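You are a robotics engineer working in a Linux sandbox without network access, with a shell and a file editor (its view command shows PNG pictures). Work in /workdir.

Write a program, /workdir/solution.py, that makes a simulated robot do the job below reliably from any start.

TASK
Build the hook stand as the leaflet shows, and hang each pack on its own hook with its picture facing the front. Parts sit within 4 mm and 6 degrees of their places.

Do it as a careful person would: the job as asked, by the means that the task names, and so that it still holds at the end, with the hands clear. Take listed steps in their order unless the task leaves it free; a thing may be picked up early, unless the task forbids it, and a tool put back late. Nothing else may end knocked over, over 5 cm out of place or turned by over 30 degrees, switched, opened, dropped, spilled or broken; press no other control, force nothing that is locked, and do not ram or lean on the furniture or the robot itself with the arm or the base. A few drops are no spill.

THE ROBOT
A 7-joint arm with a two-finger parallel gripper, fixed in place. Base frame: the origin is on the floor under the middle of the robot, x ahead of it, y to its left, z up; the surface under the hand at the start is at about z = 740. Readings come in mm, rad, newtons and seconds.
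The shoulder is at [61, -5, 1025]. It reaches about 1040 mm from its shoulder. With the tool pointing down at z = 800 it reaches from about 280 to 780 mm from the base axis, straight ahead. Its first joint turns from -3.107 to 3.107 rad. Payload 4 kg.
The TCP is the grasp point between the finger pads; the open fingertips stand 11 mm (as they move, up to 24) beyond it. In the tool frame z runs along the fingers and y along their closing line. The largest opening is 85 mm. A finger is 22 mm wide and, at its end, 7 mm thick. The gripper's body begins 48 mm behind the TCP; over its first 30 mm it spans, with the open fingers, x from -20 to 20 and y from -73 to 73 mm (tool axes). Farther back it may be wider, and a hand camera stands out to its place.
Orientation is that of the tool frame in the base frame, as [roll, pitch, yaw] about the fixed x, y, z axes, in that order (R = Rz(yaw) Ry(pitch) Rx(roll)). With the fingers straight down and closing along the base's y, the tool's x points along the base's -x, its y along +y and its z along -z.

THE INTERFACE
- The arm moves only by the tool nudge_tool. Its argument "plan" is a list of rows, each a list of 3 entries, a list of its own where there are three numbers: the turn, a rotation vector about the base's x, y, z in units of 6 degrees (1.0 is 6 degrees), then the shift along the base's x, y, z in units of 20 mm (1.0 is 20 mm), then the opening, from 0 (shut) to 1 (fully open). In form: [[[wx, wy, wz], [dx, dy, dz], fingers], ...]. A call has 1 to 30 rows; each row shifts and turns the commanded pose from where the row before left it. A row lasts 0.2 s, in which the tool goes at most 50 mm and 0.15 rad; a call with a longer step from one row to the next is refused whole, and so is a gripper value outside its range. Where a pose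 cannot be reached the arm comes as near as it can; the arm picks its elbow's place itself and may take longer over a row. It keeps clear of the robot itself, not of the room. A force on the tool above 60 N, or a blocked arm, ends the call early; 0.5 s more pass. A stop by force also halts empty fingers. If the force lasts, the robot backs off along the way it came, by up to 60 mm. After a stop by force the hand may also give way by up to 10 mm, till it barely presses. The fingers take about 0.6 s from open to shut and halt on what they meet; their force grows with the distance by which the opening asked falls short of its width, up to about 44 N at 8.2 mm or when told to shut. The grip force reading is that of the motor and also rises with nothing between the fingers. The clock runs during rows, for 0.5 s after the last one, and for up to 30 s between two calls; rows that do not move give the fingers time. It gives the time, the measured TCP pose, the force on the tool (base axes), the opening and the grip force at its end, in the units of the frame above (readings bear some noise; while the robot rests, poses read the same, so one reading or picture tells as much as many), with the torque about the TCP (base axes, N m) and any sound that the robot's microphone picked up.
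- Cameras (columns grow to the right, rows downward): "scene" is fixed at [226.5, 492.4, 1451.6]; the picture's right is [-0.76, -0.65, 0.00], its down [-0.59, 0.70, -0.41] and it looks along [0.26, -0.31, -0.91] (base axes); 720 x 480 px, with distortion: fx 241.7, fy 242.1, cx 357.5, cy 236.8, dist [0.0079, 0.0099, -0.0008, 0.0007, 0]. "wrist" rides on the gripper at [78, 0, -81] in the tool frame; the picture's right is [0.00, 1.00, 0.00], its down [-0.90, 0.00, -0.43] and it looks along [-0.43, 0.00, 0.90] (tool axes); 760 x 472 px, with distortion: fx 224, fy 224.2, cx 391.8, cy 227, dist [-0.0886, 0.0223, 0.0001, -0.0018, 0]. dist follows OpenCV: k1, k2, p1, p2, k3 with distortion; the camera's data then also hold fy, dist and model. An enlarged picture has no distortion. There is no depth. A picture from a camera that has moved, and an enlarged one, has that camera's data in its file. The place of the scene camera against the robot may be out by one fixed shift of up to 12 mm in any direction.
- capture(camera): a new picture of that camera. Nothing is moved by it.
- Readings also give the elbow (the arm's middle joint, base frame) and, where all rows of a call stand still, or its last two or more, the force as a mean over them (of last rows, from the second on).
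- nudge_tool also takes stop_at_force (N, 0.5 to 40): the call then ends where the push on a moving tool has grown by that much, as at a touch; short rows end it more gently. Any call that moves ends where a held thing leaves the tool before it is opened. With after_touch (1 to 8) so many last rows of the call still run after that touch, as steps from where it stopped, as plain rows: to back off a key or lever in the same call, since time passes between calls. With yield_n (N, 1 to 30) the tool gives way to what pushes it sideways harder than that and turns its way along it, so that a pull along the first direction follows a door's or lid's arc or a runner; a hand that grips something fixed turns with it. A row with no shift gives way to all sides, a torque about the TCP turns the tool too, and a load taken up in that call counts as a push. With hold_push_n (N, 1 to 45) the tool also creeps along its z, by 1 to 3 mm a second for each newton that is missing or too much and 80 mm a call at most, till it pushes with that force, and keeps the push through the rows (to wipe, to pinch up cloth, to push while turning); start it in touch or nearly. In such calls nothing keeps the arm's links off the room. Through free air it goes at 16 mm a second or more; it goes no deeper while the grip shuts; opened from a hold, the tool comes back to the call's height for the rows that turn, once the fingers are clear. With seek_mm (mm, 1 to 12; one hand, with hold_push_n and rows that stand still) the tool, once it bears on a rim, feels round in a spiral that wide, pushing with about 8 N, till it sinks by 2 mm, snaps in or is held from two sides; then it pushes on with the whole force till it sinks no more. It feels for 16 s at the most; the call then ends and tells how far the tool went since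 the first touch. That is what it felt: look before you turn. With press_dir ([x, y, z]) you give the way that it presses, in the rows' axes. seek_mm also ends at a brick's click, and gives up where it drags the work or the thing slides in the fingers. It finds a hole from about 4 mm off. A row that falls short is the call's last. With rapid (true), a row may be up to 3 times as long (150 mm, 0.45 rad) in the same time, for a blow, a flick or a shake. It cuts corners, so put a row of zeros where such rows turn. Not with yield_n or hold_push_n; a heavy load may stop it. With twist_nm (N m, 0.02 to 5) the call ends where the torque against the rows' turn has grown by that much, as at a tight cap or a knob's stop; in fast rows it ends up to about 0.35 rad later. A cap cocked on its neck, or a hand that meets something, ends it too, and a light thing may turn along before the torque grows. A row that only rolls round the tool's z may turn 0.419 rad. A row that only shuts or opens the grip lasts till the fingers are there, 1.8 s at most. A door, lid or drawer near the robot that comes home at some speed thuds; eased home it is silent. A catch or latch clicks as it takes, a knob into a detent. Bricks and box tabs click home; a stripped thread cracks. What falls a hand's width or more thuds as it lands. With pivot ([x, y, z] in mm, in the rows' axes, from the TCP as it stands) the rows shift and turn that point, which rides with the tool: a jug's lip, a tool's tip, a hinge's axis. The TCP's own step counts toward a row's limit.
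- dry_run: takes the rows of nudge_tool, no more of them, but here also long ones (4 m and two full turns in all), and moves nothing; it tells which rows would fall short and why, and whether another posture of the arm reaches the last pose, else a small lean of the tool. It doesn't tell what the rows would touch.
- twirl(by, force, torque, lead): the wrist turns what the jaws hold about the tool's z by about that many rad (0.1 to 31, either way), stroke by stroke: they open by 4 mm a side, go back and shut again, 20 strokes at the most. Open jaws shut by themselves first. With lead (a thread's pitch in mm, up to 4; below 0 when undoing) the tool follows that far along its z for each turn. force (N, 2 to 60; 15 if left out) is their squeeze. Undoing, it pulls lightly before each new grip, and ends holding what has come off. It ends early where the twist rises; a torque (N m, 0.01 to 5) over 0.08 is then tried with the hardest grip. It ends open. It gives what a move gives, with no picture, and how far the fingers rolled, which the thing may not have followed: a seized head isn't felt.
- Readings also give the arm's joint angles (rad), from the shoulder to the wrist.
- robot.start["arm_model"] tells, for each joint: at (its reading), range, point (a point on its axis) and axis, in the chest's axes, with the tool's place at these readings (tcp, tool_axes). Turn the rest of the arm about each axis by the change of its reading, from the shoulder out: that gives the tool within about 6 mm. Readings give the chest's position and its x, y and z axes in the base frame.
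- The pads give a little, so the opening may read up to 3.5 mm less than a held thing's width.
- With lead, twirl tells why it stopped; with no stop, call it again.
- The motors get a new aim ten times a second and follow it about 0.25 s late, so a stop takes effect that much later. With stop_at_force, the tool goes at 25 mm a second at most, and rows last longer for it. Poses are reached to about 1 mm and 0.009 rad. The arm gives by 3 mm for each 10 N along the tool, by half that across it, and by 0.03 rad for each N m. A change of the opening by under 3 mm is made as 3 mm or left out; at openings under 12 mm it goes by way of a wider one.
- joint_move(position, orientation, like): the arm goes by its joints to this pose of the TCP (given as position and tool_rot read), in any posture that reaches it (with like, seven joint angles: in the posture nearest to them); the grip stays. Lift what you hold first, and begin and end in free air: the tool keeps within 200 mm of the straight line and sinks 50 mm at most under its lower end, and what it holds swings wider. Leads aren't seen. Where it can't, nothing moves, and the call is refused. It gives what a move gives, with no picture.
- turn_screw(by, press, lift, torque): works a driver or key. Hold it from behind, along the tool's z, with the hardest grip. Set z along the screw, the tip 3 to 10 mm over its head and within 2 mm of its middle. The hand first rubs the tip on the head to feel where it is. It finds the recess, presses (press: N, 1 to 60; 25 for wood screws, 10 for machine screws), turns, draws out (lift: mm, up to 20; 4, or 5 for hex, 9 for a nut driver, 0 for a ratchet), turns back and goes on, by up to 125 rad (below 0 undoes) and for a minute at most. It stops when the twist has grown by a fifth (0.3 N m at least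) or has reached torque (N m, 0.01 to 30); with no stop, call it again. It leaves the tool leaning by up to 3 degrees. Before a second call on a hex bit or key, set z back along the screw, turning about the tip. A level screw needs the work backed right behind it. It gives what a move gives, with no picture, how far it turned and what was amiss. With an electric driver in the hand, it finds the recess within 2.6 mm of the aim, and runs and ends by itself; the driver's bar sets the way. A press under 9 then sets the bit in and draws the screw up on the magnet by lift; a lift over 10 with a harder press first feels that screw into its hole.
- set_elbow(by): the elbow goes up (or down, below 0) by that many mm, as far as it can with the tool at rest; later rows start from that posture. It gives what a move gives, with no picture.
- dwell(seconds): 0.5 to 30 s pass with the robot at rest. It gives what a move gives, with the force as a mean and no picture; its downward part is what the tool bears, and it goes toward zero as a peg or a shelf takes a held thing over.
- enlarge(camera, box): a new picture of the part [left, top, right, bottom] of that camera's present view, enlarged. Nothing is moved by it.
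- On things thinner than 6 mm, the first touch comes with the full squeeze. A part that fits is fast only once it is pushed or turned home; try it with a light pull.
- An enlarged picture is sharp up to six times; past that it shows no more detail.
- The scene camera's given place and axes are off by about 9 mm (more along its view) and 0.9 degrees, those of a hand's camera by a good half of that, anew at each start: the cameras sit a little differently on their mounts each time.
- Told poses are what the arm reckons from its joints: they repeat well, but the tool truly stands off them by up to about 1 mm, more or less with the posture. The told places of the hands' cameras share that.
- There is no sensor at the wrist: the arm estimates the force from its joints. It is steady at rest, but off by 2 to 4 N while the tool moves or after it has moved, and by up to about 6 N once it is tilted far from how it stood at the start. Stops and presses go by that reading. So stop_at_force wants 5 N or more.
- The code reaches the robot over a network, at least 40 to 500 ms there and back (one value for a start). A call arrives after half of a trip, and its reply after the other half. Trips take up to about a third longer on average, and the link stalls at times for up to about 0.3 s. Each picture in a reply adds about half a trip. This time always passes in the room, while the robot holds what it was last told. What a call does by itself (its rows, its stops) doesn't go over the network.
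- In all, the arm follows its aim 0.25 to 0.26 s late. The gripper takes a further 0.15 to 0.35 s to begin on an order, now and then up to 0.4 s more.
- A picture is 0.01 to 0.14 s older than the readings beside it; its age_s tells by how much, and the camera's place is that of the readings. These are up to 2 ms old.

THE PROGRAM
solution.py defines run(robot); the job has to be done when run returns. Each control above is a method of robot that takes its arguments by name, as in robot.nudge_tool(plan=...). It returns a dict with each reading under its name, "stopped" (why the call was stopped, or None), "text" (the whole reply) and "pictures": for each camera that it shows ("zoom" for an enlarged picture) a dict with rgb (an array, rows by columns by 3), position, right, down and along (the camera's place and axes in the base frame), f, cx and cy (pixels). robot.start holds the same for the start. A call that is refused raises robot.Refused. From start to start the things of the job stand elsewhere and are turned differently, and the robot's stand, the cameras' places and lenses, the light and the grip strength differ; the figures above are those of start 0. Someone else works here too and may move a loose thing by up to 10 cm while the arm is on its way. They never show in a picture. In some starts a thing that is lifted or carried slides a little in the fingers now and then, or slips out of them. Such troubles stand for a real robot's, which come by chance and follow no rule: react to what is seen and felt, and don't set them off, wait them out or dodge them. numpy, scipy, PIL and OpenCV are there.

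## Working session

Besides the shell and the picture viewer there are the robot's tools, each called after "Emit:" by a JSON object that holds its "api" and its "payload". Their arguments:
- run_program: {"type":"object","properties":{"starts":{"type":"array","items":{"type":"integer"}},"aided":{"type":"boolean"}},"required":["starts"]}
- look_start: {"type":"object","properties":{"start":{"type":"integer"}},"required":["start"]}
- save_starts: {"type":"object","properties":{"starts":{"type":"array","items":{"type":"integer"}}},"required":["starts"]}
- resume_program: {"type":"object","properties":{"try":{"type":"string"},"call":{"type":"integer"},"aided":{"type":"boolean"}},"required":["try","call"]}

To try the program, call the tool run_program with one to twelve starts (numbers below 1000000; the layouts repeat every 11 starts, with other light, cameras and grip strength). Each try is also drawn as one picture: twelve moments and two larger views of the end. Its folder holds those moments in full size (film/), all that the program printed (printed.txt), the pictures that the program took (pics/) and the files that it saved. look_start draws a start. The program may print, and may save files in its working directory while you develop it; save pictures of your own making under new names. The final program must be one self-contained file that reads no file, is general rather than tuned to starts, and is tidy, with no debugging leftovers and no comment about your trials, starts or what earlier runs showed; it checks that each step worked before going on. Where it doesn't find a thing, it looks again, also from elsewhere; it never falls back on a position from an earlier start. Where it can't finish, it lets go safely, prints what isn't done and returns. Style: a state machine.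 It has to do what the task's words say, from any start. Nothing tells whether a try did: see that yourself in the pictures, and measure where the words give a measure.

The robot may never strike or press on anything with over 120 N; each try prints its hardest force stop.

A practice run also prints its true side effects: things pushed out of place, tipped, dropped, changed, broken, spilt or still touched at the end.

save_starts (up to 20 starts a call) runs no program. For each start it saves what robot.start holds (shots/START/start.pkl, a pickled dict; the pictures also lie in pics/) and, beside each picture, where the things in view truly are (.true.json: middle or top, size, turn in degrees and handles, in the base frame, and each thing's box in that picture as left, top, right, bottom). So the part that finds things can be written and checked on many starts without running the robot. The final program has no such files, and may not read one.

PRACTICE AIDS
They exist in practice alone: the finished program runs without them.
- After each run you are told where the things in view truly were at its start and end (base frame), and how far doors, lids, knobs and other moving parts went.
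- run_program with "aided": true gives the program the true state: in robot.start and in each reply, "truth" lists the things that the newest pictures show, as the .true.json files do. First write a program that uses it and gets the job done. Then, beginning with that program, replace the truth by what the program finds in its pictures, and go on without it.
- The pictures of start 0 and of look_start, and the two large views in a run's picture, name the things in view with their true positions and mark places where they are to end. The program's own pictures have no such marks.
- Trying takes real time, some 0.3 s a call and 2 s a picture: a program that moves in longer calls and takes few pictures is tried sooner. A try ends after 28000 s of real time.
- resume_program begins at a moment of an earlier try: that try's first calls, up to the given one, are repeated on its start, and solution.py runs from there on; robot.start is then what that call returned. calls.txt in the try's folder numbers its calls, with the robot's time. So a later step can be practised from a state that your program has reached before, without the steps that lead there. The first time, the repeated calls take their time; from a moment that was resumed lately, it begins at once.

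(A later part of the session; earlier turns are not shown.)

```bash
cd /workdir; cat src/f_planner.py
```

```text
# -------------------------------------------------------------------------- planning

BACK_OFF = 70.0
CLEAR_HEIGHT = TABLE_Z + 195
EASY_GRASP = {POST_KIND: 40, BAR_KIND: 45, HOOK_KIND: 55, PACK_KIND: 15}
# A way to move a part: which twin of it is taken and by which grasp, where it goes (to a slot
# of the stand, or else to a pose on the bench), and the openings to take and to leave it with.
Plan = collections.namedtuple("Plan", "twin grasp slot spot take leave")
# What the hand is like on a journey: its opening, and a held body in the tool's frame.
Cargo = collections.namedtuple("Cargo", "opening load")


def moving_bodies(tool, cargo):
    hand = hand_at(tool, cargo.opening)
    return [hand, Body(cargo.load.shape, tool @ cargo.load.pose)] if cargo.load else [hand]


def room(movers, obstacles, enough=12.0):
    """The least gap between the moving bodies and the obstacles."""
    least = enough
    for mover in movers:
        lowest = mover.lowest
        least = min(least, lowest - TABLE_Z + 3)
        for obstacle in obstacles:
            if obstacle.highest > lowest - least:
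                least = mover.clearance(obstacle, least)
            if least < 0:
                return least
    return least


def is_clear(path, cargo, obstacles, needed):
    return all(ease(tool) > -3 and room(moving_bodies(tool, cargo), obstacles, needed) >= needed
               for tool in [path[0], *subdivide(path, 16, 6)])


def within_reach(tool, by_leaning):
    """The pose drawn toward the robot, or leaned outward, until the arm reaches it."""
    for _ in range(60):
        if posture(tool)[1] < FULL_STRETCH - 4:
            break
        here = shift(*tool[:3, 3]) @ turn(Z_AXIS, bearing(tool[:3, 3]))
        tool = here @ (turn(Y_AXIS, -1) if by_leaning else shift(-4)) @ inverse(here) @ tool
    return tool


def shortfall(tool, cargo, height):
    return height - min(body.lowest for body in moving_bodies(tool, cargo))


def hoist(tool, cargo, obstacles, height, needed):
    """A free path from this pose up to where the hand and its load are above `height`."""
    for slant, by_leaning in itertools.product((0, -0.4, 0.3), (False, True)):
        path = [tool]
        while len(path) < 16 and shortfall(path[-1], cargo, height) > 0.5:
            rise = min(25, shortfall(path[-1], cargo, height))
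            outward = turn(Z_AXIS, bearing(path[-1][:3, 3]))[:2, 0]
            path.append(within_reach(shift(*slant * rise * outward, rise) @ path[-1], by_leaning))
        if is_clear(path, cargo, obstacles, needed):
            return path
    return None


def crossing(start, end, cargo, obstacles, height, needed):
    """A free path between two raised poses that keeps every joint within its range."""
    first, last = posture(start)[0], posture(end)[0]
    distance, _ = gap(start, end)
    count = math.ceil(max(distance / 35, np.abs(last - first).max() / 0.13, 1))
    for inward in (0, 70, 150):
        path = [start]
        for share in np.arange(1, count) / count:
            tool = tool_at(first + share * (last - first))
            outward = turn(Z_AXIS, bearing(tool[:3, 3]))[:2, 0]
            tool = shift(*-inward * math.sin(math.pi * share) * outward,
                         max(0, shortfall(tool, cargo, height))) @ tool
            path.append(within_reach(tool, False))
        if is_clear(path + [end], cargo, obstacles, needed):
            return path + [end]
    return None


def route(start, end, cargo, obstacles):
    """Three paths, up, across and down, that lead from one pose to another; or None."""
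    height = CLEAR_HEIGHT
    needed = min(room(moving_bodies(tool, cargo), obstacles, 9) for tool in (start, end)) - 1.5
    up, down = (hoist(tool, cargo, obstacles, height, needed) for tool in (start, end))
    across = up and down and crossing(up[-1], down[-1], cargo, obstacles, height, needed)
    return (up, across, down[::-1]) if across else None


def reach_margin(way, grasp):
    """How far inside its limits the arm stays when it takes a part along this way."""
    seat = way[-1] @ grasp.pose
    if seat[2, 2] > -0.45:
        return -math.inf
    return min(ease(seat), ease(way[0] @ grasp.pose), ease(seat @ shift(z=-BACK_OFF)))


def reach_cost(way, grasp):
    margin = reach_margin(way, grasp)
    return 2 * max(0.0, 25 - margin) if margin > 0 else math.inf


def finger_room(part, way, grasp, obstacles):
    """The opening with which the hand can take or leave the part there, and the gap it has."""
    seat, seated = way[-1] @ grasp.pose, Body(part.shape, way[-1])
    shut = [hand_at(pose @ grasp.pose, grasp.width + 5)
            for pose in [way[0], *subdivide(way, 12, 6)]]
    least, best = room(shut, obstacles, 6), (0.0, -math.inf)
    if shut[-1].lowest < TABLE_Z + 2 or least < 1.5:
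        return best
    for spare in (22, 14, 8):
        opened = [hand_at(seat @ shift(z=-back), grasp.width + spare)
                  for back in np.linspace(0, BACK_OFF, 5)]
        free = min(least, room(opened, obstacles, 6), opened[0].clearance(seated, 6) + 1.5)
        if free > best[1] + 1:
            best = grasp.width + spare, free
        if free > least - 1:
            break
    return best


class Planner:
    """Chooses grasps that suit both where a part is and where it has to go."""

    def __init__(self, bench):
        self.bench = bench

    def way_in(self, part, slot, spot):
        """The poses that lead the part to a slot of the stand, or to a spot on the bench."""
        if slot is None:
            return [shift(z=25) @ spot, spot]
        place = self.bench.place(part.kind, slot)
        return [place @ offset for offset in part.kind.way_in]

    def goals(self, part):
        return [(slot, None) for slot in self.bench.free_slots(part)]

    def holds(self, part, held):
        """Yields the ways to hold the part, as (cost, twin, grasp, way out)."""
        for twin in part.kind.twins:
            if held:
                yield 0, twin, held._replace(pose=inverse(twin) @ held.pose), None
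                continue
            way_out = [pose @ twin for pose in self.bench.way_out(part)]
            for grasp in part.kind.grasps:
                cost = grasp.cost + reach_cost(way_out, grasp)
                if cost < math.inf:
                    yield cost, twin, grasp, way_out

    def choose(self, part, goals, held=None, first_fit=False):
        """The best plan for one of the goals, or None.  `held` is a grasp already taken."""
        obstacles = self.bench.bodies(part)
        loose = [body for body in obstacles if getattr(body, "holder", None) is None
                 and body is not self.bench.foot]
        holds, ways = list(self.holds(part, held)), [self.way_in(part, *goal) for goal in goals]
        options = sorted((hold[0] + reach_cost(way, hold[2]), index, number)
                         for index, hold in enumerate(holds) for number, way in enumerate(ways))
        best, lowest, takes = None, math.inf, {}
        for cost, index, number in options[:500]:
            if cost >= lowest or (best and first_fit):
                break
            _, twin, grasp, way_out = holds[index]
            if index not in takes:
                takes[index] = (0, 6) if held else finger_room(part, way_out, grasp, obstacles)
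            take, spare = takes[index]
            if spare < 1.5:
                continue
            leave, free = finger_room(part, ways[number], grasp, obstacles)
            cost += 5 * (6 - spare) + 5 * (6 - free)
            if free < 1.5 or cost >= lowest:
                continue
            ends = [ways[number][0]] + ([] if held else [way_out[0]])
            cargo = Cargo(grasp.width, Body(part.shape, inverse(grasp.pose)))
            if (room([Body(part.shape, pose) for pose in ways[number]], loose) > 2
                    and all(hoist(end @ grasp.pose, cargo, obstacles, CLEAR_HEIGHT, 1.5)
                            for end in ends)):
                best, lowest = Plan(twin, grasp, *goals[number], take, leave), cost
        return best

    def free_spots(self, part, rest, view):
        """Goals on bare stretches of the bench, with the part lying in this way."""
        obstacles, wood = self.bench.bodies(part), view.share("wood", TABLE_Z)
        near = bearing(self.bench.foot.middle)
        spots = sorted(grid(span(45, 5), np.arange(380, 681, 30)),
                       key=lambda spot: abs(spot[0]) * 3 + abs(spot[1] - 500))
        ground = grid(span(rest.width / 2 + 30, 6), span(rest.length / 2 + 20, 6), [0])
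        goals = []
        for offset, radius in spots:
            patch = around(near + offset, radius, TABLE_Z + rest.height)
            body = Body(part.shape, patch @ turn(Z_AXIS, 90) @ rest.pose)
            if (len(goals) < 48 and view.look_up(wood, carry(patch, ground)).min() > 0.3
                    and all(body.clearance(other, 50) >= 50 for other in obstacles)):
                angles = range(0, 360, 30) if rest.length < 100 else (90, 270)
                goals += [(None, patch @ turn(Z_AXIS, angle) @ rest.pose) for angle in angles]
        return goals

    def stopover(self, part, view, held=None):
        """A plan that sets the part down on a free spot from which it can go to its place."""
        pose, holder = part.pose, part.holder
        for rest in part.kind.rests:
            onward = []
            for goal in self.free_spots(part, rest, view):
                part.pose, part.holder = goal[1], None
                if self.choose(part, self.goals(part), first_fit=True):
                    onward.append(goal)
            part.pose, part.holder = pose, holder
            plan = self.choose(part, onward, held)
            if plan:
                return plan
        return None

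    def set_down(self, part, view, held=None):
        """A plan that sets the part down anywhere where there is room."""
        plans = (self.choose(part, self.free_spots(part, rest, view), held)
                 for rest in part.kind.rests)
        return next(filter(None, plans), None)

    def can_build_on(self, foot, margin):
        """Whether the arm reaches all places of a stand on a foot at this pose."""
        for kind, count in ((BAR_KIND, 1), (HOOK_KIND, 3), (PACK_KIND, 3), (POST_KIND, 2)):
            easy = sorted((grasp for grasp in kind.grasps if grasp.cost <= EASY_GRASP[kind]),
                          key=lambda grasp: grasp.cost)
            for slot in range(count):
                way = [foot @ self.bench.drawn_place(kind, slot) @ step for step in kind.way_in]
                if not any(reach_margin(way, grasp) > margin for grasp in easy):
                    return False
        return True

    def foot_goal(self, obstacles):
        """The nearest free pose of the foot at which the whole stand is within reach."""
        foot = self.bench.foot
        for distance, aside, spin in sorted(
                grid(np.arange(6, 121, 6), span(60, 20), span(16, 8)),
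                key=lambda move: move[0] + abs(move[1]) / 20 + abs(move[2])):
            back = -distance * turn(Z_AXIS, bearing(foot.middle) + aside)[:3, 0]
            goal = shift(*back) @ foot.pose @ turn(Z_AXIS, spin)
            if self.can_build_on(goal, 14) and all(
                    Body(FOOT, pose).clearance(other, 6) >= 6 for other in obstacles
                    for pose in subdivide([foot.pose, goal], 15, 6)):
                return goal
        return None

    def drag(self, goal):
        """A plan that takes the socket that is farther from its goal there.

        The foot swings about its other socket meanwhile.
        """
        foot = self.bench.foot
        now, then = (carry(pose, [socket[:3, 3] for socket in SOCKETS])
                     for pose in (foot.pose, goal))
        obstacles = self.bench.bodies(foot)
        for end in np.argsort(-np.linalg.norm(then - now, axis=1)):
            along = (then[end] - now[1 - end]) * (2 * end - 1)
            spot = shift(*then[end]) @ turn(Z_AXIS, math.degrees(math.atan2(along[1], along[0])))
            spot = spot @ inverse(SOCKETS[end])
            for grasp in sorted(FOOT_KIND.grasps, key=lambda grasp: grasp.cost):
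                if (grasp.pose[0, 3] > 0) == end and reach_margin([spot, foot.pose], grasp) > 3:
                    (take, spare), (leave, free) = (finger_room(foot, [pose], grasp, obstacles)
                                                    for pose in (foot.pose, spot))
                    if min(spare, free) > 1.5:
                        return Plan(UPRIGHT, grasp, None, spot, take, leave)
        return None


def viewpoints(body, camera_place, start, obstacles):
    """Poses from which the hand camera has a good view of the body, the best first."""
    rated, now = [], posture(start)[0]
    for roll, lean, farther in itertools.product(
            (180, 135, 225, 90, 270, 50, 310), (-20, 0, 20, 40), (0, 90)):
        tool = turn(Z_AXIS, bearing(body.middle)) @ turn(Y_AXIS, -lean) @ turn(Z_AXIS, roll)
        tool = tool @ POINT_DOWN
        sight = tool[:3, :3] @ [-0.14, 0, 0.99]
        eye = body.middle - (max(200, 2.0 * body.shape.radius) + farther) * sight
        tool[:3, 3] = eye - tool[:3, :3] @ camera_place[:3, 3]
        if ease(tool) > 8:
            cost = np.abs(posture(tool)[0] - now).max() * 15 + farther / 4 + abs(lean) / 4
            if body.shape is PACK:
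                cost += 150 * max(0, 0.45 - abs(body.pose[:3, 1] @ sight))
            points = carry(body.pose, body.shape.points[::8])
            hidden = np.any([other.blocks(eye, points) for other in obstacles
                             if other is not body], axis=0)
            rated.append((cost + 100 * hidden.mean(), tool))
    for _, tool in sorted(rated, key=lambda pair: pair[0]):
        if room([hand_at(tool, FULL_OPENING)], obstacles, 25) >= 25:
            yield tool
```

```bash
cd /workdir; cat src/g_job.py
```

```text
# --------------------------------------------------------------------- state machine

State = enum.Enum("State", "FIND_FOOT CALIBRATE SURVEY SET_FOOT CHOOSE APPROACH GRIP CARRY "
                           "INSERT RELEASE VERIFY REVIEW PARK DONE")
# How far things are sought from where they should be: shifts (mm) and turns (degrees).
ON_BENCH = [(8, 8, 0, 0, 0, 5), (30, 30, 0, 0, 0, 12)]
ON_STAND = [(6, 6, 0, 0, 0, 2), (30, 30, 0, 0, 0, 6)]
JUST_TAKEN = [(2, 1, 1, 0.5, 1, 0.5), (9, 1, 1, 0.5, 1, 0.5)]
IN_HAND = [(slide, 1, slide, 0.5, slide, 0.5) for slide in (2, 7, 18, 5)]
CLEAR_SIGHTING = 0.63
TRIES_PER_PART = 7
TROUBLES_IN_ALL = 25


def overview(direction, radius=440):
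    return around(direction, radius, 1270) @ turn(Y_AXIS, -10) @ HALF_TURN @ POINT_DOWN


def retreat(path, tool):
    """The poses of the path that the tool has passed, the latest first."""
    left = gap(tool, path[-1])[0]
    return [path[0], *(pose for pose in path[1:] if gap(pose, path[-1])[0] > left)][::-1]


class Job:
    """Each state is a method that does one step, checks it and names the next state."""

    def __init__(self, robot):
        self.robot = robot
        self.arm = Arm(robot)
        self.camera = Camera(robot, self.arm)
        self.bench = Bench()
        self.planner = Planner(self.bench)
        self.view = None  # the latest map of the bench
        self.part = self.plan = None  # what is being worked on, and how
        self.load = None  # the held part, in the tool's frame
        self.troubles = 0

    def run(self):
        state = State.FIND_FOOT
        while state is not State.DONE:
            try:
                state = getattr(self, state.name.lower())()
            except (Trouble, self.robot.Refused) as trouble:
                print(f"{state.name}: {trouble}")
                state = self.recover(state, trouble)
        undone = [part.name for part in self.bench.parts if not part.home]
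        print("Not in place: " + ", ".join(undone) if undone else "The stand is complete.")

    def recover(self, state, trouble):
        self.troubles += 1
        if self.part and not isinstance(trouble, Moved):
            self.part.tries += 1
        if isinstance(trouble, Dropped):
            self.load = None
            self.part.pose, self.part.holder, self.part.home = None, None, False
        if state is State.PARK:
            return State.DONE
        if self.troubles > TROUBLES_IN_ALL:
            return State.PARK
        if state in (State.FIND_FOOT, State.CALIBRATE):
            return State.FIND_FOOT if self.troubles < 4 else State.PARK
        return State.SURVEY

    # Moving.

    def obstacles(self):
        return self.bench.bodies(self.part) if self.load else self.bench.bodies()

    def go(self, poses, **options):
        """Moves the tool and makes sure that a held part came along."""
        arrived = self.arm.move(poses, **options) if len(poses) else True
        if self.load:
            self.part.pose = self.arm.pose @ self.load.pose
            if not self.gripping():
                raise Dropped(f"the {self.part.name} left the fingers")
        return arrived

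    def gripping(self):
        grasp = self.plan.grasp
        return max(grasp.width - 5, grasp.ask + 0.6) < self.arm.width < grasp.width + 3

    def travel(self, target, watch=False):
        """Goes up, across and down; with `watch` it looks at the bench before going down."""
        paths = route(self.arm.aim, target, Cargo(self.arm.opening, self.load), self.obstacles())
        if not paths:
            raise Trouble("no free way")
        up, across, down = paths
        arrived = self.go(up[1:] + across[1:])
        if self.arm.swivel > 0.9:
            self.arm.raise_elbow()
        if not arrived:
            raise Trouble("stopped on the way")
        if watch:
            self.watch()
        if not self.go(down[1:], guard=15, settle=3):
            self.go(retreat(down, self.arm.pose))
            raise Trouble("stopped on the way down")

    # Looking.

    def measure(self, thing, frame, freedoms, picture):
        """The best fit of the thing's outline; a wider search has to do better to count."""
        best = thing
        for freedom in freedoms:
            found = locate(best, frame, freedom, [picture], self.bench.bodies(thing), rivals=6)
            if best is thing or found.rating > best.rating + 0.02:
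                best = found
        return best

    def measure_at_rest(self, thing, picture):
        if thing.holder:
            return self.measure(thing, thing.pose @ thing.kind.pivot, [thing.kind.play], picture)
        return self.measure(thing, shift(*thing.middle), ON_BENCH, picture)

    def measure_load(self, freedoms=IN_HAND):
        """Measures how the part sits in the fingers; returns how far it has slid."""
        part = self.part
        frame = self.arm.pose @ shift(z=fingertip(self.plan.grasp.width) - 12)
        found = self.measure(part, frame, freedoms, self.camera.close_up(part.corners))
        if found.rating < CLEAR_SIGHTING:
            raise Trouble(f"cannot make out the {part.name} in the fingers")
        slid = np.linalg.norm(found.corners - part.corners, axis=1).max()
        part.pose, self.load.pose = found.pose, inverse(self.arm.pose) @ found.pose
        return slid

    def measure_stand(self, support):
        """Measures where the stand is, by its foot or by a part of it."""
        foot, picture = self.bench.foot, self.camera.close_up(support.corners)
        if support.kind is HOOK_KIND:
            found = self.measure_at_rest(support, picture)
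        else:
            found = self.measure(support, shift(*support.middle), ON_STAND, picture)
        if found.rating < CLEAR_SIGHTING:
            raise Moved(f"the {support.name} is not where it was")
        if support.kind is HOOK_KIND:
            self.bench.move(foot, shift(*(found.pose - support.pose)[:2, 3]) @ foot.pose)
            support.pose = found.pose
        else:
            self.bench.move(foot, found.pose @ inverse(support.pose) @ foot.pose)

    def on_view(self, thing, picture):
        """Whether the picture shows enough of the thing to judge where it is."""
        length = sum(outline.weights.sum()
                     for outline in outlines(thing, [picture], self.bench.bodies(thing)))
        return length > 2.5 * thing.shape.radius and picture.inside(picture.project(thing.middle))

    def watch(self):
        """Makes sure that the things in view still stand where they did."""
        picture = self.camera.wide()
        for thing in self.obstacles():
            if isinstance(thing, Thing) and not thing.holder and self.on_view(thing, picture):
                found = self.measure(thing, shift(*thing.middle), ON_BENCH[:1], picture)
                if found.rating < 0.55 or gap(found.pose, thing.pose)[0] > 6:
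                    raise Moved(f"the {thing.name} is not where it was")

    def close_ups(self, thing, count=3):
        """Yields pictures of the thing, each from another side."""
        self.arm.opening = self.arm.opening if self.load else FULL_OPENING
        taken = []
        for tool in viewpoints(thing, self.camera.place, self.arm.aim, self.obstacles()):
            if all(gap(tool, other)[1] > 30 for other in taken):
                self.travel(tool)
                yield self.camera.close_up(thing.corners, 25)
                taken.append(tool)
                if len(taken) == count:
                    return

    def read_facing(self, pack, picture):
        """Turns the pack's pose so that its picture is at the front; True if it was not."""
        share = front_share(pack, [picture], self.bench.bodies(pack), self.bench.white)
        if share is None or 0.3 < share < 0.7:
            return False
        pack.facing_known = True
        if share < 0.5:
            pack.pose = pack.pose @ HALF_TURN
        return share < 0.5

    def inspect_pack(self, pack):
        for picture in self.close_ups(pack):
            found = self.measure_at_rest(pack, picture)
            if found.rating < CLEAR_SIGHTING:
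                raise Moved(f"the {pack.name} is not where it was")
            pack.pose = found.pose
            self.read_facing(pack, picture)
            if pack.facing_known:
                return
        raise Trouble(f"cannot tell which way the {pack.name} faces")

    # Handling.

    def hover_over(self, thing, plan):
        """Brings the open hand near its grasp and measures the thing from there."""
        self.arm.opening = plan.take
        self.travel(thing.pose @ plan.grasp.pose @ shift(z=-BACK_OFF), watch=True)
        picture = self.camera.close_up(thing.corners, 20)
        found = self.measure_at_rest(thing, picture)
        if found.rating < CLEAR_SIGHTING or gap(found.pose, thing.pose)[0] > 10:
            raise Moved(f"the {thing.name} is not where it was")
        self.bench.move(thing, found.pose)
        return picture

    def take(self, thing):
        """Shuts the fingers on the thing; where that fails, the hand draws back."""
        grasp = self.plan.grasp
        seat = thing.pose @ grasp.pose
        self.go([seat @ shift(z=-BACK_OFF)], step=15, settle=0)
        if self.go([seat], step=8, guard=10):
            self.arm.set_opening(grasp.ask)
            if self.gripping():
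                return
        self.let_go(self.plan.take)
        raise Trouble(f"could not take hold of the {thing.name}")

    def let_go(self, opening):
        self.arm.set_opening(opening)
        self.load = None
        self.go([self.arm.aim @ shift(z=-20), self.arm.aim @ shift(z=-BACK_OFF)], step=12, settle=3)

    def adopt(self, plan):
        """Takes up a plan; from now on the part is known by the twin that the plan uses."""
        self.plan = plan
        self.part.pose = self.part.pose @ plan.twin
        if self.load:
            self.load.pose = self.load.pose @ plan.twin
        return State.CARRY if self.load else State.APPROACH

    def way_in(self):
        return self.planner.way_in(self.part, self.plan.slot, self.plan.spot)

    def held_grasp(self):
        return self.plan.grasp._replace(pose=inverse(self.load.pose))

    # States.

    def find_foot(self):
        foot, start = self.bench.foot, bearing(self.arm.pose[:3, 3])
        self.arm.opening = FULL_OPENING
        self.go([within_reach(shift(z=max(0, 1130 - self.arm.aim[2, 3])) @ self.arm.aim, False)])
        for offset in (0, 25, -25, 50):
            if self.arm.swivel > 0.9:
                with contextlib.suppress(self.robot.Refused):
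                    self.arm.unwind(overview(start + offset))
        foot.pose = None
        for offset in (0, 35, 70, 105, -35, -70, -105):
            self.travel(overview(float(np.clip(start + offset, -150, 150))))
            picture = self.camera.wide()
            self.bench.white = white_of([picture])
            found = search(foot, TopView([picture], self.bench.white), [], uncalibrated=True)
            if found:
                foot.pose = laid_flat(found.pose)
                return State.CALIBRATE
        raise Trouble("the foot is nowhere to be seen")

    def calibrate(self):
        """Looks at the foot from several sides to learn how the camera sits on the hand."""
        foot, pictures, seen = self.bench.foot, [], []
        direction, radius = bearing(foot.middle), radius_of(foot.middle)
        for roll, lean, z in ((180, 0, 1160), (90, 12, 1045), (50, 25, 1045), (180, 0, 1045),
                              (270, 12, 1045), (305, 25, 1045)):
            tool = around(direction, min(radius - 60 - 4 * lean, 590), z)
            self.travel(within_reach(tool @ turn(Y_AXIS, -lean) @ turn(Z_AXIS, -roll) @ POINT_DOWN,
                                     False))
            picture = self.camera.close_up(foot.corners, 22)
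            found = locate(foot, shift(*foot.middle), (28, 28, 18, 1.5, 1.5, 3), [picture], [])
            if found.rating > 0.7:
                pictures.append(picture)
                seen.append(found)
        if len(seen) < 4:
            raise Trouble("the foot was not seen often enough")
        correction, foot.pose, misfit = solve_mount(pictures, seen)
        if misfit > 4:
            raise Trouble("the views of the foot disagree")
        self.camera.mount = self.camera.mount @ correction
        return State.SURVEY

    def survey(self):
        """Finds every thing on the bench, looking from further places while one is missing."""
        bench, pictures = self.bench, []
        self.arm.opening = self.arm.opening if self.load else FULL_OPENING
        middle = bearing(bench.foot.middle)
        things = [thing for thing in (bench.foot, bench.block, *bench.parts)
                  if thing.holder is None and not (self.load and thing is self.part)]
        guesses = {thing: thing.pose for thing in things}
        for places in ([(26, 440), (0, 440), (-28, 440)], [(-14, 350), (14, 350), (48, 440)],
                       [(15, 520), (-15, 520), (-50, 440)]):
            for offset, radius in places:
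                self.travel(within_reach(overview(middle + offset, radius), False))
                pictures.append(self.camera.wide())
            bench.white = white_of(pictures)
            self.view = TopView(pictures, bench.white)
            things = [thing for thing in things if not self.find(thing)]
            if not bench.leaflets:
                bench.leaflets = search_leaflets(self.view, bench.bodies())
            if not things:
                break
        for thing in things:
            if thing is bench.foot:
                raise Trouble("the foot is not to be seen")
            thing.pose = None
        return State.CHOOSE

    def find(self, thing):
        """Finds a thing in the latest map; True if it is there."""
        bench = self.bench
        if thing.holder:
            return True
        if thing.pose is not None:
            found = locate(thing, shift(*thing.middle), ON_BENCH, self.view.pictures,
                           bench.bodies(thing))
            if found.rating > 0.62:
                if gap(found.pose, thing.pose)[0] > 4:
                    bench.move(thing, found.pose)
                return True
        others = [body for body in bench.bodies(thing) if getattr(body, "holder", None) is not thing]
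        found = search(thing, self.view, others)
        if not found:
            return False
        if thing is bench.block and thing.pose is None:
            for part, seat in zip(bench.posts + bench.hooks, BLOCK_HOLES + BLOCK_RAIL):
                part.pose, part.holder = found.pose @ seat, thing
            thing.pose = found.pose
        bench.move(thing, found.pose)
        thing.facing_known = thing.kind is not PACK_KIND
        return True

    def set_foot(self):
        """Draws the foot nearer by its sockets, since the stand would be out of reach."""
        foot, planner = self.bench.foot, self.planner
        self.part = None
        foot.tries += 1
        goal = planner.foot_goal(self.bench.bodies(foot))
        for _ in SOCKETS if goal is not None else ():
            self.plan = planner.drag(goal)
            if not self.plan:
                break
            self.hover_over(foot, self.plan)
            self.take(foot)
            self.go([self.plan.spot @ self.plan.grasp.pose], step=5, guard=25)
            self.bench.move(foot, laid_flat(self.arm.pose @ inverse(self.plan.grasp.pose)))
            self.let_go(self.plan.leave)
            self.measure_stand(foot)
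        return State.CHOOSE

    def choose(self):
        """Takes the next part in the leaflet's order and plans its move."""
        bench, planner = self.bench, self.planner
        if self.load:
            return self.replan()
        if (not any(part.holder is bench.foot for part in bench.parts) and bench.foot.tries < 3
                and not planner.can_build_on(bench.foot.pose, 6)):
            return State.SET_FOOT
        for step in bench.steps:
            parts = [part for part in step if not part.home and part.pose is not None
                     and part.tries < TRIES_PER_PART and bench.free_slots(part)]
            # The middle pack goes first, while there is room beside its hook.
            parts.sort(key=lambda part: (part.tries, part.slot != 1, radius_of(part.middle)))
            for self.part in parts:
                if not self.part.facing_known:
                    self.inspect_pack(self.part)
                plan = planner.choose(self.part, planner.goals(self.part))
                if plan:
                    return self.adopt(plan)
            for self.part in parts:
                plan = planner.stopover(self.part, self.view)
                if plan:
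                    self.part.tries += 1
                    return self.adopt(plan)
        self.part = None
        return State.REVIEW

    def replan(self):
        """Plans anew for the part as it now sits in the fingers."""
        part, planner, held = self.part, self.planner, self.held_grasp()
        plan = None
        if part.tries < TRIES_PER_PART:
            plan = (planner.choose(part, planner.goals(part), held)
                    or planner.stopover(part, self.view, held))
        plan = plan or planner.set_down(part, self.view, held)
        if not plan:
            print(f"CHOOSE: nowhere to put the {part.name}")
            return State.PARK
        return self.adopt(plan)

    def approach(self):
        part = self.part
        picture = self.hover_over(part, self.plan)
        if part.kind is PACK_KIND and self.read_facing(part, picture):
            return State.CHOOSE
        way_out, obstacles = self.bench.way_out(part), self.bench.bodies(part)
        if finger_room(part, way_out, self.plan.grasp, obstacles)[1] < 0.5:
            part.tries += 1
            return State.CHOOSE
        return State.GRIP

    def grip(self):
        """Takes the part, looks whether it sits in the fingers as meant, and lifts it clear."""
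        part = self.part
        self.take(part)
        self.load = Body(part.shape, inverse(self.plan.grasp.pose))
        part.pose = self.arm.pose @ self.load.pose
        try:
            self.measure_load(JUST_TAKEN)
        except Trouble:
            self.let_go(self.plan.take)
            raise
        way = [pose @ inverse(self.load.pose) for pose in self.bench.way_out(part)]
        if not self.go(way[-2::-1], step=8, guard=14):
            self.go(way[-1:], step=8, guard=14)
            self.let_go(self.plan.take)
            raise Trouble(f"the {part.name} does not come free")
        part.holder = None
        return State.CARRY

    def carry(self):
        self.travel(self.way_in()[0] @ inverse(self.load.pose), watch=True)
        return State.INSERT

    def insert(self):
        """Measures part and place, leads the part in gently and checks that it has arrived."""
        part, kind = self.part, self.part.kind
        if self.measure_load() > 10:
            return State.CHOOSE
        if self.plan.slot is not None:
            self.measure_stand(self.bench.support(kind, self.plan.slot))
        way = self.way_in()
        tools = [pose @ inverse(self.load.pose) for pose in way]
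        press = shift(z=-kind.press if self.plan.slot is not None else -1)
        self.go(tools[:1], step=10)
        self.go([tool for tool in tools[1:-1] for _ in range(3)] + [press @ tools[-1]],
                step=6, guard=kind.guard, settle=3)
        self.measure_load()
        if gap(part.pose @ kind.pivot, way[-1] @ kind.pivot)[0] < 5:
            return State.RELEASE
        print(f"INSERT: the {part.name} did not go in")
        part.tries += 1
        back = [tool for tool in retreat(tools, self.arm.pose) for _ in range(2)]
        if not self.go(back, step=6, guard=10):
            return State.RELEASE  # it is wedged in its place, and settles once it is free
        return State.INSERT if part.tries < TRIES_PER_PART else State.CHOOSE

    def release(self):
        part = self.part
        part.pose = self.way_in()[-1]
        if self.plan.slot is not None:
            part.slot, part.holder = self.plan.slot, self.bench.foot
        self.let_go(self.plan.leave)
        return State.VERIFY

    def verify(self):
        """Looks whether the part has stayed where it was put."""
        part, bench = self.part, self.bench
        first = self.camera.close_up(part.corners, 20)
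        seen = False
        for picture in itertools.chain([first], self.close_ups(part, 2)):
            found = self.measure_at_rest(part, picture)
            if found.rating > CLEAR_SIGHTING:
                seen = True
                if part.holder:
                    part.pose = found.pose
                    if not bench.sits_well(part):
                        self.measure_stand(bench.foot)
                        part.pose = found.pose
                    part.home = bench.sits_well(part)
                if part.home and part.kind in (POST_KIND, BAR_KIND):
                    part.pose = bench.place(part.kind, part.slot)
                if part.home or not part.holder:
                    return State.CHOOSE
        if not seen:
            raise Dropped(f"the {part.name} did not stay where it was put")
        print(f"VERIFY: the {part.name} does not sit well")
        part.tries += 1
        return State.CHOOSE

    def review(self):
        return State.PARK

    def park(self):
        """Lets go of what is still held, just above the bench, and takes the hand away."""
        if self.load:
            down = shift(z=TABLE_Z - self.part.lowest) @ self.arm.aim
            with contextlib.suppress(Trouble):
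                self.go([down], step=8, guard=8)
            self.let_go(self.plan.grasp.width + 16)
        self.travel(overview(bearing(self.arm.pose[:3, 3])))
        return State.DONE


def run(robot):
    Job(robot).run()
```

```bash
cd /workdir; cat dev/wrap.py dev/mk.sh dev/t4.py dev/t7.py dev/lib.py dev/base.py; ls runs shots
```

```text
# ======================= development wrapper =======================
import pickle, time, traceback, os
np.set_printoptions(precision=1, suppress=True, linewidth=200)
_LOG = open('log.txt', 'w'); _N = [0]; _TRUTH = {}
_print = print
def _log(*a): _print(*a, file=_LOG, flush=True)
def print(*a): _print(*a); _log('PRINT', *a)
class _Spy:
    def __init__(s, r): s.r = r; s.start = r.start; s.Refused = r.Refused; s.n = 0; s.t = 0
    def __getattr__(s, name):
        def call(**k):
            rep = getattr(s.r, name)(**k); s.n += 1
            if rep.get('truth'): _TRUTH['t'] = rep['truth']
            if 'position' in rep and name != 'enlarge':
                s.t = rep['time_s']
                T = shift(*rep['position']); T[:3, :3] = Rotation.from_euler('xyz', rep['tool_rot']).as_matrix()
                snd = [l for l in rep['text'].split('\n') if 'sound' in l.lower() or 'hear' in l.lower()]
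                _log(f"   #{s.n} t{s.t:.0f} {name[:5]} n{len(k.get('plan', []))} g{k.get('stop_at_force')} p{np.array(rep['position'])} F{np.array(rep['force'])} w{rep['grip_width']} f{rep['finger_force']} dq{np.abs(np.array(rep['joint angles']) - posture(T)[0]).max():.2f} e{ease(T):.0f}", rep['stopped'] or '', *snd)
            return rep
        return call
def _overlay(pic, body, others):
    im = pic.rgb[:, :, ::-1].copy()
    for u in [u for o in outlines(body, [pic], others, 3000) for u in o.pixels]: cv2.circle(im, (int(round(u[0] * 8)), int(round(u[1] * 8))), 7, (255, 255, 0), -1, 8, 3)
    return im
_WIDE = [0]; _wide = Camera.wide
def _w(self):
    p = _wide(self); _WIDE[0] = p.focal; return p
Camera.wide = _w
_measure = Job.measure
def _m(self, thing, frame, freedom, picture):
    f = _measure(self, thing, frame, freedom, picture); _N[0] += 1
    d = inverse(thing.pose) @ f.pose
    _log(f" {'w' if abs(picture.focal - _WIDE[0]) < 0.01 else 'm'}{_N[0]} {thing.name} r{f.rating:.2f} v{f.on_view:.0f} f{picture.focal:.0f} d{d[:3, 3]} {np.degrees(rotation_between(np.eye(4), d))} at{f.middle}")
    tr = None
    if _TRUTH.get('t'):
        key = {'po': 'post', 'cr': 'crossbar', 'fo': 'foot', 'bl': 'bag clip', 'gr': 'jar label', 'pu': 'sachet', 'ho': 'hook block' if 'block' in thing.name else 'loop hook'}[thing.name[:2]]
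        c = sorted([t for t in _TRUTH['t'] if key in t['name']], key=lambda t: np.linalg.norm(f.middle - t['centre']))
        if c:
            tr = c[0]; e = f.middle - tr['centre']
            if abs(picture.focal - _WIDE[0]) > 0.01 or np.abs(e).max() > 5: _log(f"      err{e} tilt {math.degrees(math.acos(min(1, abs(f.pose[2, 2])))):.1f}/{tr['tilt']} yaw {heading(f.pose):.0f}/{tr['yaw']:.0f}")
    others = self.bench.bodies(thing)
    if abs(picture.focal - _WIDE[0]) > 0.01 or f.rating < 0.66:
        cv2.imwrite(f'm{_N[0]:03d}.jpg', _overlay(picture, f, others), [1, 85])
    names = {id(v): k for k, v in globals().items() if isinstance(v, Shape)}
    if not hasattr(picture, 'tag'):
        picture.tag = _N[0]; cv2.imwrite(f'p{_N[0]:03d}.jpg', picture.rgb[:, :, ::-1], [1, 97])
    pickle.dump(dict(pic=picture.tag, pose=picture.pose, focal=picture.focal, centre=picture.centre, tool=picture.hand.pose, width=self.arm.width, name=thing.name, shape=names[id(thing.shape)], guess=thing.pose, found=f.pose, rating=f.rating, frame=frame, freedom=freedom, white=self.bench.white, truth=tr, others=[(names[id(o.shape)], o.pose) for o in others]), open(f'm{_N[0]:03d}.pkl', 'wb'))
    return f
Job.measure = _m
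_front = front_share
def front_share(*a):
    v = _front(*a); _log(' facing', a[0].name, v); return v
def _wrap(name):
    fn = getattr(Job, name)
    def w(self):
        t0 = time.process_time()
        _log(name.upper(), self.part.name if self.part else '')
        r = fn(self)
        if name == 'choose' and self.plan and self.part:
            g = self.plan.grasp
            _log(f'  plan {self.part.name} slot {self.plan.slot} lean {math.degrees(math.acos(min(1, abs(g.pose[2, 2])))):.0f} cost {g.cost} open {self.plan.take}/{self.plan.leave}')
        if name == 'park' and _TRUTH.get('t'):
            self.camera.wide()
        if name in ('park', 'survey') and _TRUTH.get('t'):
            _log('   TRUE', [(t['name'][:9], [int(v) for v in t['centre']], int(t['yaw']), t['tilt']) for t in _TRUTH['t'] if any(k in t['name'] for k in ('post', 'bar', 'loop', 'pack', 'foot'))])
        if name == 'calibrate': _log('  mount', self.camera.mount[:3, 3], np.degrees(rotation_between(np.eye(4), self.camera.mount)))
        if name == 'survey':
            _log('  ', [(getattr(b, 'name', 'leaflet'), b.middle.round().tolist(), round(heading(b.pose))) for b in self.bench.bodies() if not getattr(b, 'holder', None)])
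            pickle.dump(dict(white=self.view.white, pics=[dict(rgb=cv2.imencode('.jpg', p.rgb, [1, 97])[1], pose=p.pose, focal=p.focal, centre=p.centre, tool=p.hand.pose, width=self.arm.width) for p in self.view.pictures], bodies=[(b.name, b.pose, b.holder and b.holder.name, b.slot) for b in (self.bench.foot, self.bench.block, *self.bench.parts)], leaflets=[l.pose for l in self.bench.leaflets], truth=_TRUTH.get('t')), open(f'survey{self.robot.n}.pkl', 'wb'))
        if time.process_time() - t0 > 4: _log(f'  cpu {time.process_time() - t0:.1f}')
        return r
    setattr(Job, name, w)
for _s in State:
    if _s is not State.DONE: _wrap(_s.name.lower())
def run(robot):
    try: Job(_Spy(robot)).run()
    except Exception: _log(traceback.format_exc()); raise
#!/bin/bash
cd /workdir; cat src/*.py dev/wrap.py > solution.py; python3 -m py_compile solution.py && python3 -m pyflakes solution.py 2>/dev/null | head
exec(open('/workdir/dev/lib.py').read())
NAMES={'foot':'stand foot','hook block':'hook block','crossbar':'crossbar','blue pack':'bag clip pack','green pack':'jar label pack','purple pack':'drying sachet pack'}
for run,s in [('009',0),('009',6)]+[('008',s) for s in list(range(11))+[24]]:
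    L=pickle.load(open(f'runs/{run}_start{s}/log.pkl','rb'))
    T={t['name']:t for l in L for t in l['truth']}
    m=pickle.load(open(f'runs/008_start{s}/mount.pkl','rb'))
    P=[Picture(l,hand_at(l['tool'],l['width']),m) for l in L[:3]]
    white=white_of(P); tv=TopView(P,white); t0=time.time(); line=f'{s}: '; B=Bench()
    for th in (B.foot,B.block,B.bar,*B.packs):
        e=search(th,tv,B.bodies())
        if e is None: line+=f'| {th.name[:4]} NONE '; continue
        th.pose=e.pose; tp=tpose(T[NAMES[th.name]]); d=(yaw_of(e.pose)-yaw_of(tp)+90)%360-90
        line+=f"| {th.name[:4]} {e.rating:.2f} {np.linalg.norm(e.pose[:3,3]-tp[:3,3]):.0f}mm {d:.0f}d "
        if th.kind is PACK_KIND:
            f=front_share(th,P,B.bodies(th),white); line+='f-' if f is None else f'f{f:.2f}'
    for f in search_leaflets(tv,B.bodies()): line+=f" L{np.linalg.norm(f.pose[:3,3]-tpose(T['leaflet'],(0,-96,0))[:3,3]):.0f}/{f.rating:.2f}"
    print(line,round(time.time()-t0,1),flush=True)
q=np.array([.5,.4,0,1.2,.3,1.1,-2.]); print(posture(tool_at(q))[0])
exec(open('/workdir/dev/lib.py').read())
NAMES={'foot':'stand foot','hook block':'hook block','crossbar':'crossbar','blue pack':'bag clip pack','green pack':'jar label pack','purple pack':'drying sachet pack'}
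def bench_of(s):
    L=pickle.load(open(f'runs/008_start{s}/log.pkl','rb'))
    T={t['name']:t for l in L for t in l['truth']}
    B=Bench()
    for th in (B.foot,B.block,B.bar,*B.packs): th.pose=tpose(T[NAMES[th.name]])
    for p,o in zip(B.posts+B.hooks,BLOCK_HOLES+BLOCK_RAIL): p.pose=B.block.pose@o; p.holder=B.block
    B.leaflets=[Body(LEAFLET,tpose(T['leaflet'],(0,-96,0)))]
    m=pickle.load(open(f'runs/008_start{s}/mount.pkl','rb'))
    P=[Picture(l,hand_at(l['tool'],l['width']),m) for l in L[:3]]
    B.view=TopView(P,white_of(P))
    return B
def desc(part,plan,Pl):
    g=plan.grasp; lean=math.degrees(math.acos(min(1,abs(g.pose[2,2]))))*-np.sign(g.pose[2,0])*np.sign(g.pose[2,2])
    w=Pl.way_in(part,plan.slot,plan.spot)
    return f"{part.name[:2]}{plan.slot if plan.slot is not None else '_SPOT'} l{lean:.0f} c{g.cost:.0f} o{plan.take-g.width:.0f}/{plan.leave-g.width:.0f} e{ease(part.pose@plan.twin@g.pose):.0f}/{reach_margin(w,g):.0f}"
def simulate(B):
    Pl=Planner(B); line=''; ok=True
    if not Pl.can_build_on(B.foot.pose,6):
        g=Pl.foot_goal(B.bodies(B.foot))
        if g is None: line+='NOGOAL '
        else:
            line+='DRAG %.0f/%.0f '%gap(g,B.foot.pose)
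            for k in range(2):
                pl=Pl.drag(g)
                if pl is None: line+='NODRAG '; break
                B.move(B.foot,pl.spot)
    for step in B.steps:
        for k in range(8):
            parts=sorted([p for p in step if not p.home],key=lambda p:(p.slot!=1,radius_of(p.middle)))
            if not parts: break
            for part in parts:
                plan=Pl.choose(part,Pl.goals(part))
                if plan: break
            if not plan:
                for part in parts:
                    plan=Pl.stopover(part,B.view)
                    if plan: break
            if not plan:
                line+=f'| {part.name[:4]} NONE '; ok=False; part.slot=B.free_slots(part)[0]; part.pose=B.place(part.kind,part.slot); part.holder=B.foot; part.home=True; continue
            line+='| '+desc(part,plan,Pl)+' '; g=plan.grasp; part.pose=part.pose@plan.twin; w=Pl.way_in(part,plan.slot,plan.spot)
            if route(B.way_out(part)[0]@g.pose,w[0]@g.pose,Cargo(g.width,Body(part.shape,inverse(g.pose))),B.bodies(part)) is None: line+='NOROUTE '; ok=False
            part.pose=w[-1]; part.holder=None
            if plan.slot is not None: part.slot=plan.slot; part.holder=B.foot; part.home=True
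            if route(w[-1]@g.pose@shift(z=-BACK_OFF),around(bearing(B.foot.middle),440,1100)@HALF_TURN@POINT_DOWN,Cargo(plan.leave,None),B.bodies()) is None: line+='NOLEAVE '; ok=False
    return ok,line
if __name__=='__main__':
  for s in range(11):
    t0=time.time(); ok,line=simulate(bench_of(s)); print(s,line,round(time.time()-t0,1),flush=True)
import pickle,sys,time,glob
_src=''.join(open(f).read() for f in sorted(glob.glob('/workdir/src/*.py')))
exec(compile(_src,'all','exec'))
np.set_printoptions(precision=2,suppress=True,linewidth=180)
def tpose(t,off=(0,0,0)):
    return shift(t['centre'][0],t['centre'][1],t['foot_top_z'][0])@turn(Z_AXIS,t['yaw'])@shift(*off)
def yaw_of(p): return math.degrees(math.atan2(p[1,0],p[0,0]))
def overlay(pic,bodies,others=()):
    im=pic.rgb[:,:,::-1].copy()
    for b in bodies:
        for u in [u for o in outlines(b,[pic],[x for x in list(bodies)+list(others) if x is not b],4000) for u in o.pixels]: cv2.circle(im,(int(round(u[0]*8)),int(round(u[1]*8))),6,(255,255,0),-1,8,3)
    return im
def sheet(ims,cols,sc,out='a'):
    ims=[cv2.resize(i,(int(760*sc),int(473*sc)),interpolation=cv2.INTER_AREA) for i in ims]
    while len(ims)%cols: ims.append(ims[0]*0)
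    cv2.imwrite(f'/workdir/v/{out}.jpg',np.vstack([np.hstack(ims[i:i+cols]) for i in range(0,len(ims),cols)]),[1,92])

def load_m(run,n):
    d=pickle.load(open(f'/workdir/runs/{run}/m{n:03d}.pkl','rb'))
    pic=Picture.__new__(Picture); pic.rgb=cv2.imread(f'/workdir/runs/{run}/p{d["pic"]:03d}.jpg')[:,:,::-1].copy()
    pic.pose=d['pose']; pic.focal=d['focal']; pic.centre=d['centre']; pic.size=np.array(pic.rgb.shape[1::-1]); pic._tones={}; pic._masks={}
    pic.hand=hand_at(d['tool'],min(85,d['width']))
    d['body']=Body(globals()[d['shape']],d['guess']); d['oth']=[Body(globals()[n],p) for n,p in d['others']]; d['picture']=pic
    return d
def remeasure(run,ns,show=True,cols=3,sc=0.62):
    ims=[]
    for n in ns:
        d=load_m(run,n); t0=time.time(); f=locate(d['body'],d['frame'],d['freedom'],[d['picture']],d['oth']); e=inverse(d['guess'])@f.pose
        print(n,d['name'],f'old {d["rating"]:.2f} new {f.rating:.2f} v{f.on_view:.0f}',e[:3,3].round(1),np.degrees(rotation_between(np.eye(4),e)).round(1),f.middle.round(1),f'{time.time()-t0:.2f}s')
        ims.append(overlay(d['picture'],[f],d['oth']))
    if show: sheet(ims,cols,sc)
import math, pickle
import numpy as np
import cv2
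from scipy.spatial.transform import Rotation as Rot
D=math.radians
def Rz(a):
    c,s=math.cos(a),math.sin(a); return np.array([[c,-s,0],[s,c,0],[0,0,1.]])
def down(yaw, lean=0.0):
    R=Rz(yaw)@np.diag([-1.,1,-1])
    return R@Rot.from_rotvec([0,-lean,0]).as_matrix()
def thing(tt,name):
    return [t for t in tt if t['name']==name]
def project(pic,P):
    P=np.atleast_2d(P)-pic['position']
    x=P@pic['right']; y=P@pic['down']; z=P@pic['along']
    x=x/z;y=y/z
    if pic.get('dist') is not None:
        k1,k2,p1,p2,k3=pic['dist']; r2=x*x+y*y; k=1+k1*r2+k2*r2*r2+k3*r2**3
        x,y=x*k+2*p1*x*y+p2*(r2+2*x*x), y*k+p1*(r2+2*y*y)+2*p2*x*y
    return np.stack([pic['f']*x+pic['cx'],pic.get('fy',pic['f'])*y+pic['cy']],1)
class Arm:
    def __init__(s,robot):
        s.r=robot; s.grip=1.0; s.take(robot.start); s.yaw=0.;s.lean=0.; s.log={}
        s.w=robot.start['pictures'].get('wrist') if 'pictures' in robot.start else None
    def take(s,rep):
        s.rep=rep
        if 'position' in rep:
            s.p=np.array(rep['position'],float); s.R=Rot.from_euler('xyz',rep['tool_rot']).as_matrix()
        if rep.get('truth'): s.truth=rep['truth']
        return rep
    def go(s,p,yaw=None,lean=None,step=40.,rstep=0.13,settle=2,quiet=False,**kw):
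        yaw=s.yaw if yaw is None else yaw; lean=s.lean if lean is None else lean
        p=np.array(p,float)
        n=max(1,int(math.ceil(max(np.linalg.norm(p-s.p)/step,math.hypot(yaw-s.yaw,lean-s.lean)/rstep))))
        rows=[];R0=s.R
        for i in range(1,n+1):
            R1=down(s.yaw+(yaw-s.yaw)*i/n,s.lean+(lean-s.lean)*i/n)
            w=Rot.from_matrix(R1@R0.T).as_rotvec(); R0=R1
            rows.append([list(map(float,w/D(6))),list(map(float,(p-s.p)/n/20)),float(s.grip)])
        rows+=[[[0,0,0],[0,0,0],float(s.grip)]]*settle
        for i in range(0,len(rows),30):
            rep=s.take(s.r.nudge_tool(plan=rows[i:i+30],**kw))
            if rep['stopped']: print('stopped',rep['stopped']); break
        s.yaw=yaw;s.lean=lean
        if not quiet: print('go',np.round(p,1),'err',np.round(s.p-p,1),np.round(Rot.from_matrix(s.R@down(yaw,lean).T).as_rotvec(),4),'t',rep['time_s'],'F',rep['force'],'w',rep['grip_width'],rep['finger_force'],rep.get('joint angles'))
        return rep
    def hand(s,w):
        s.grip=w/85.
        rep=s.take(s.r.nudge_tool(plan=[[[0,0,0],[0,0,0],float(s.grip)]]*3))
        print('hand',w,rep['grip_width'],rep['finger_force'],rep['position'],rep['force'])
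    def look(s,target,dist,yaw,lean=0.,ang=15):
        R=down(yaw,lean)
        al=R@np.array([-math.sin(D(ang)),0,math.cos(D(ang))]); c=np.array(target,float)-dist*al
        return s.go(c-R@np.array([78,0,-81.]),yaw,lean)
    def cam(s):
        c=dict(s.w); c['position']=s.p+s.R@np.array([78,0,-81.]); c['right']=s.R@np.array([0,1.,0]); c['down']=s.R@np.array([-.903,0,-.43]); c['along']=s.R@np.array([-.43,0,.903]); return c
    def keep(s,name,pic,rep=None):
        s.log[name]=dict(pic,p=s.p.copy(),R=s.R.copy(),q=s.rep.get('joint angles'),w=s.rep.get('grip_width'),truth=(rep or {}).get('truth'))
        cv2.imwrite(name+'.png',pic['rgb'][:,:,::-1])
    def shot(s,name,camera='wrist'):
        rep=s.r.capture(camera=camera); s.keep(name,rep['pictures'][camera],rep)
        if rep.get('truth'): s.truth=rep['truth']
    def zoom(s,name,P,w,camera='wrist',cam=None):
        cam=cam or s.cam()
        u,v=project(cam,P)[0]; H,W=cam['rgb'].shape[:2]
        h=w*H/W
        l=min(max(u-w/2,0),W-w); t=min(max(v-h/2,0),H-h)
        try: r=s.r.enlarge(camera=camera,box=[int(l),int(t),int(l+w),int(t+h)])
        except s.r.Refused as e:
            print('refused',e); return
        s.keep(name,r['pictures']['zoom'],r)
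    def save(s):
        pickle.dump(s.log,open('log.pkl','wb'))
def local(t,v):
    return np.array(t['centre'])+Rz(D(t['yaw']))@np.array(v,float)
runs:
002_start7
003_start7
004_start7
005_start0
007_start1
008_start0
008_start1
008_start10
008_start2
008_start24
008_start3
008_start4
008_start5
008_start6
008_start7
008_start8
008_start9
009_start0
009_start6
010_start0
011_start0
011_start10
011_start5
011_start6

shots:
0
1
10
11
12
13
14
15
16
17
18
19
2
20
21
22
23
24
25
26
27
28
29
3
30
4
5
6
7
8
9
```

```bash
cd /workdir; time python3 dev/t4.py
```

```text
0: | foot 0.85 2mm 1d | hook 0.74 1mm 0d | cros 0.89 1mm 180d | blue 0.82 1mm 180d f-| gree 0.78 3mm 179d f-| purp 0.84 2mm 180d f- L3/0.78 10.8
6: | foot 0.75 1mm 1d | hook 0.78 0mm 0d | cros 0.89 2mm 180d | blue 0.80 2mm 0d f-| gree 0.80 1mm 181d f-| purp 0.80 3mm 179d f- L2/0.94 12.2
0: | foot 0.85 1mm 1d | hook NONE | cros NONE | blue 0.81 1mm 181d f-| gree 0.87 2mm 181d f-| purp 0.81 1mm 181d f- L650/0.87 L3/0.69 12.8
1: | foot 0.69 4mm 1d | hook 0.66 3mm 0d | cros 0.81 2mm 179d | blue 0.74 3mm 180d f-| gree 0.86 4mm 181d f-| purp 0.55 2mm -10d f- L6/0.93 19.7
2: | foot 0.85 2mm 1d | hook 0.78 2mm 0d | cros 0.90 2mm 180d | blue 0.78 1mm -2d f-| gree 0.79 1mm 179d f-| purp 0.77 1mm 179d f- L1/0.92 10.6
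3: | foot 0.89 0mm -0d | hook 0.79 0mm -0d | cros 0.92 1mm 180d | blue 0.79 1mm 181d f-| gree 0.81 1mm 181d f-| purp 0.85 0mm 180d f- L2/0.89 11.0
4: | foot 0.75 2mm -1d | hook 0.67 1mm -0d | cros 0.85 4mm -0d | blue 0.80 5mm -1d f-| gree 0.68 3mm 176d f-| purp 0.82 6mm 180d f- L5/0.65 16.7
5: | foot 0.82 1mm -0d | hook NONE | cros 0.89 1mm 180d | blue 0.84 1mm 180d f-| gree 0.82 2mm 0d f-| purp 0.81 1mm 180d f- L642/0.94 L1/0.81 9.8
6: | foot 0.70 2mm -0d | hook NONE | cros 0.87 2mm 180d | blue 0.81 2mm 0d f-| gree 0.80 1mm 180d f-| purp 0.83 2mm 180d f- L2/0.91 13.8
7: | foot 0.74 1mm -0d | hook 0.73 1mm -0d | cros 0.79 1mm 180d | blue 0.77 1mm 180d f-| gree 0.77 1mm 1d f-| purp 0.80 1mm 181d f- L1/0.83 10.7
8: | foot 0.81 2mm 1d | hook 0.66 2mm -0d | cros 0.84 2mm -0d | blue 0.77 2mm 180d f-| gree 0.73 2mm 181d f-| purp 0.78 1mm 181d f- L3/0.91 11.7
9: | foot 0.88 3mm 0d | hook 0.72 2mm -1d | cros 0.87 3mm 180d | blue 0.84 2mm 180d f-| gree 0.84 2mm 179d f-| purp 0.82 2mm 180d f- L776/0.95 L1/0.92 11.8
10: | foot 0.83 3mm 0d | hook NONE | cros 0.85 3mm 0d | blue 0.87 2mm 179d f-| gree 0.78 3mm -0d f-| purp 0.79 2mm 0d f- L3/0.82 11.3
24: | foot 0.75 3mm 0d | hook 0.80 2mm -0d | cros 0.83 1mm 180d | blue 0.85 4mm -0d f-| gree 0.81 5mm 179d f-| purp 0.78 3mm 181d f- L4/0.93 10.7
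[ 0.5  0.4  0.   1.2  0.3  1.1 -2. ]
real	2m54.279s
user	2m57.575s
sys	0m7.344s
```

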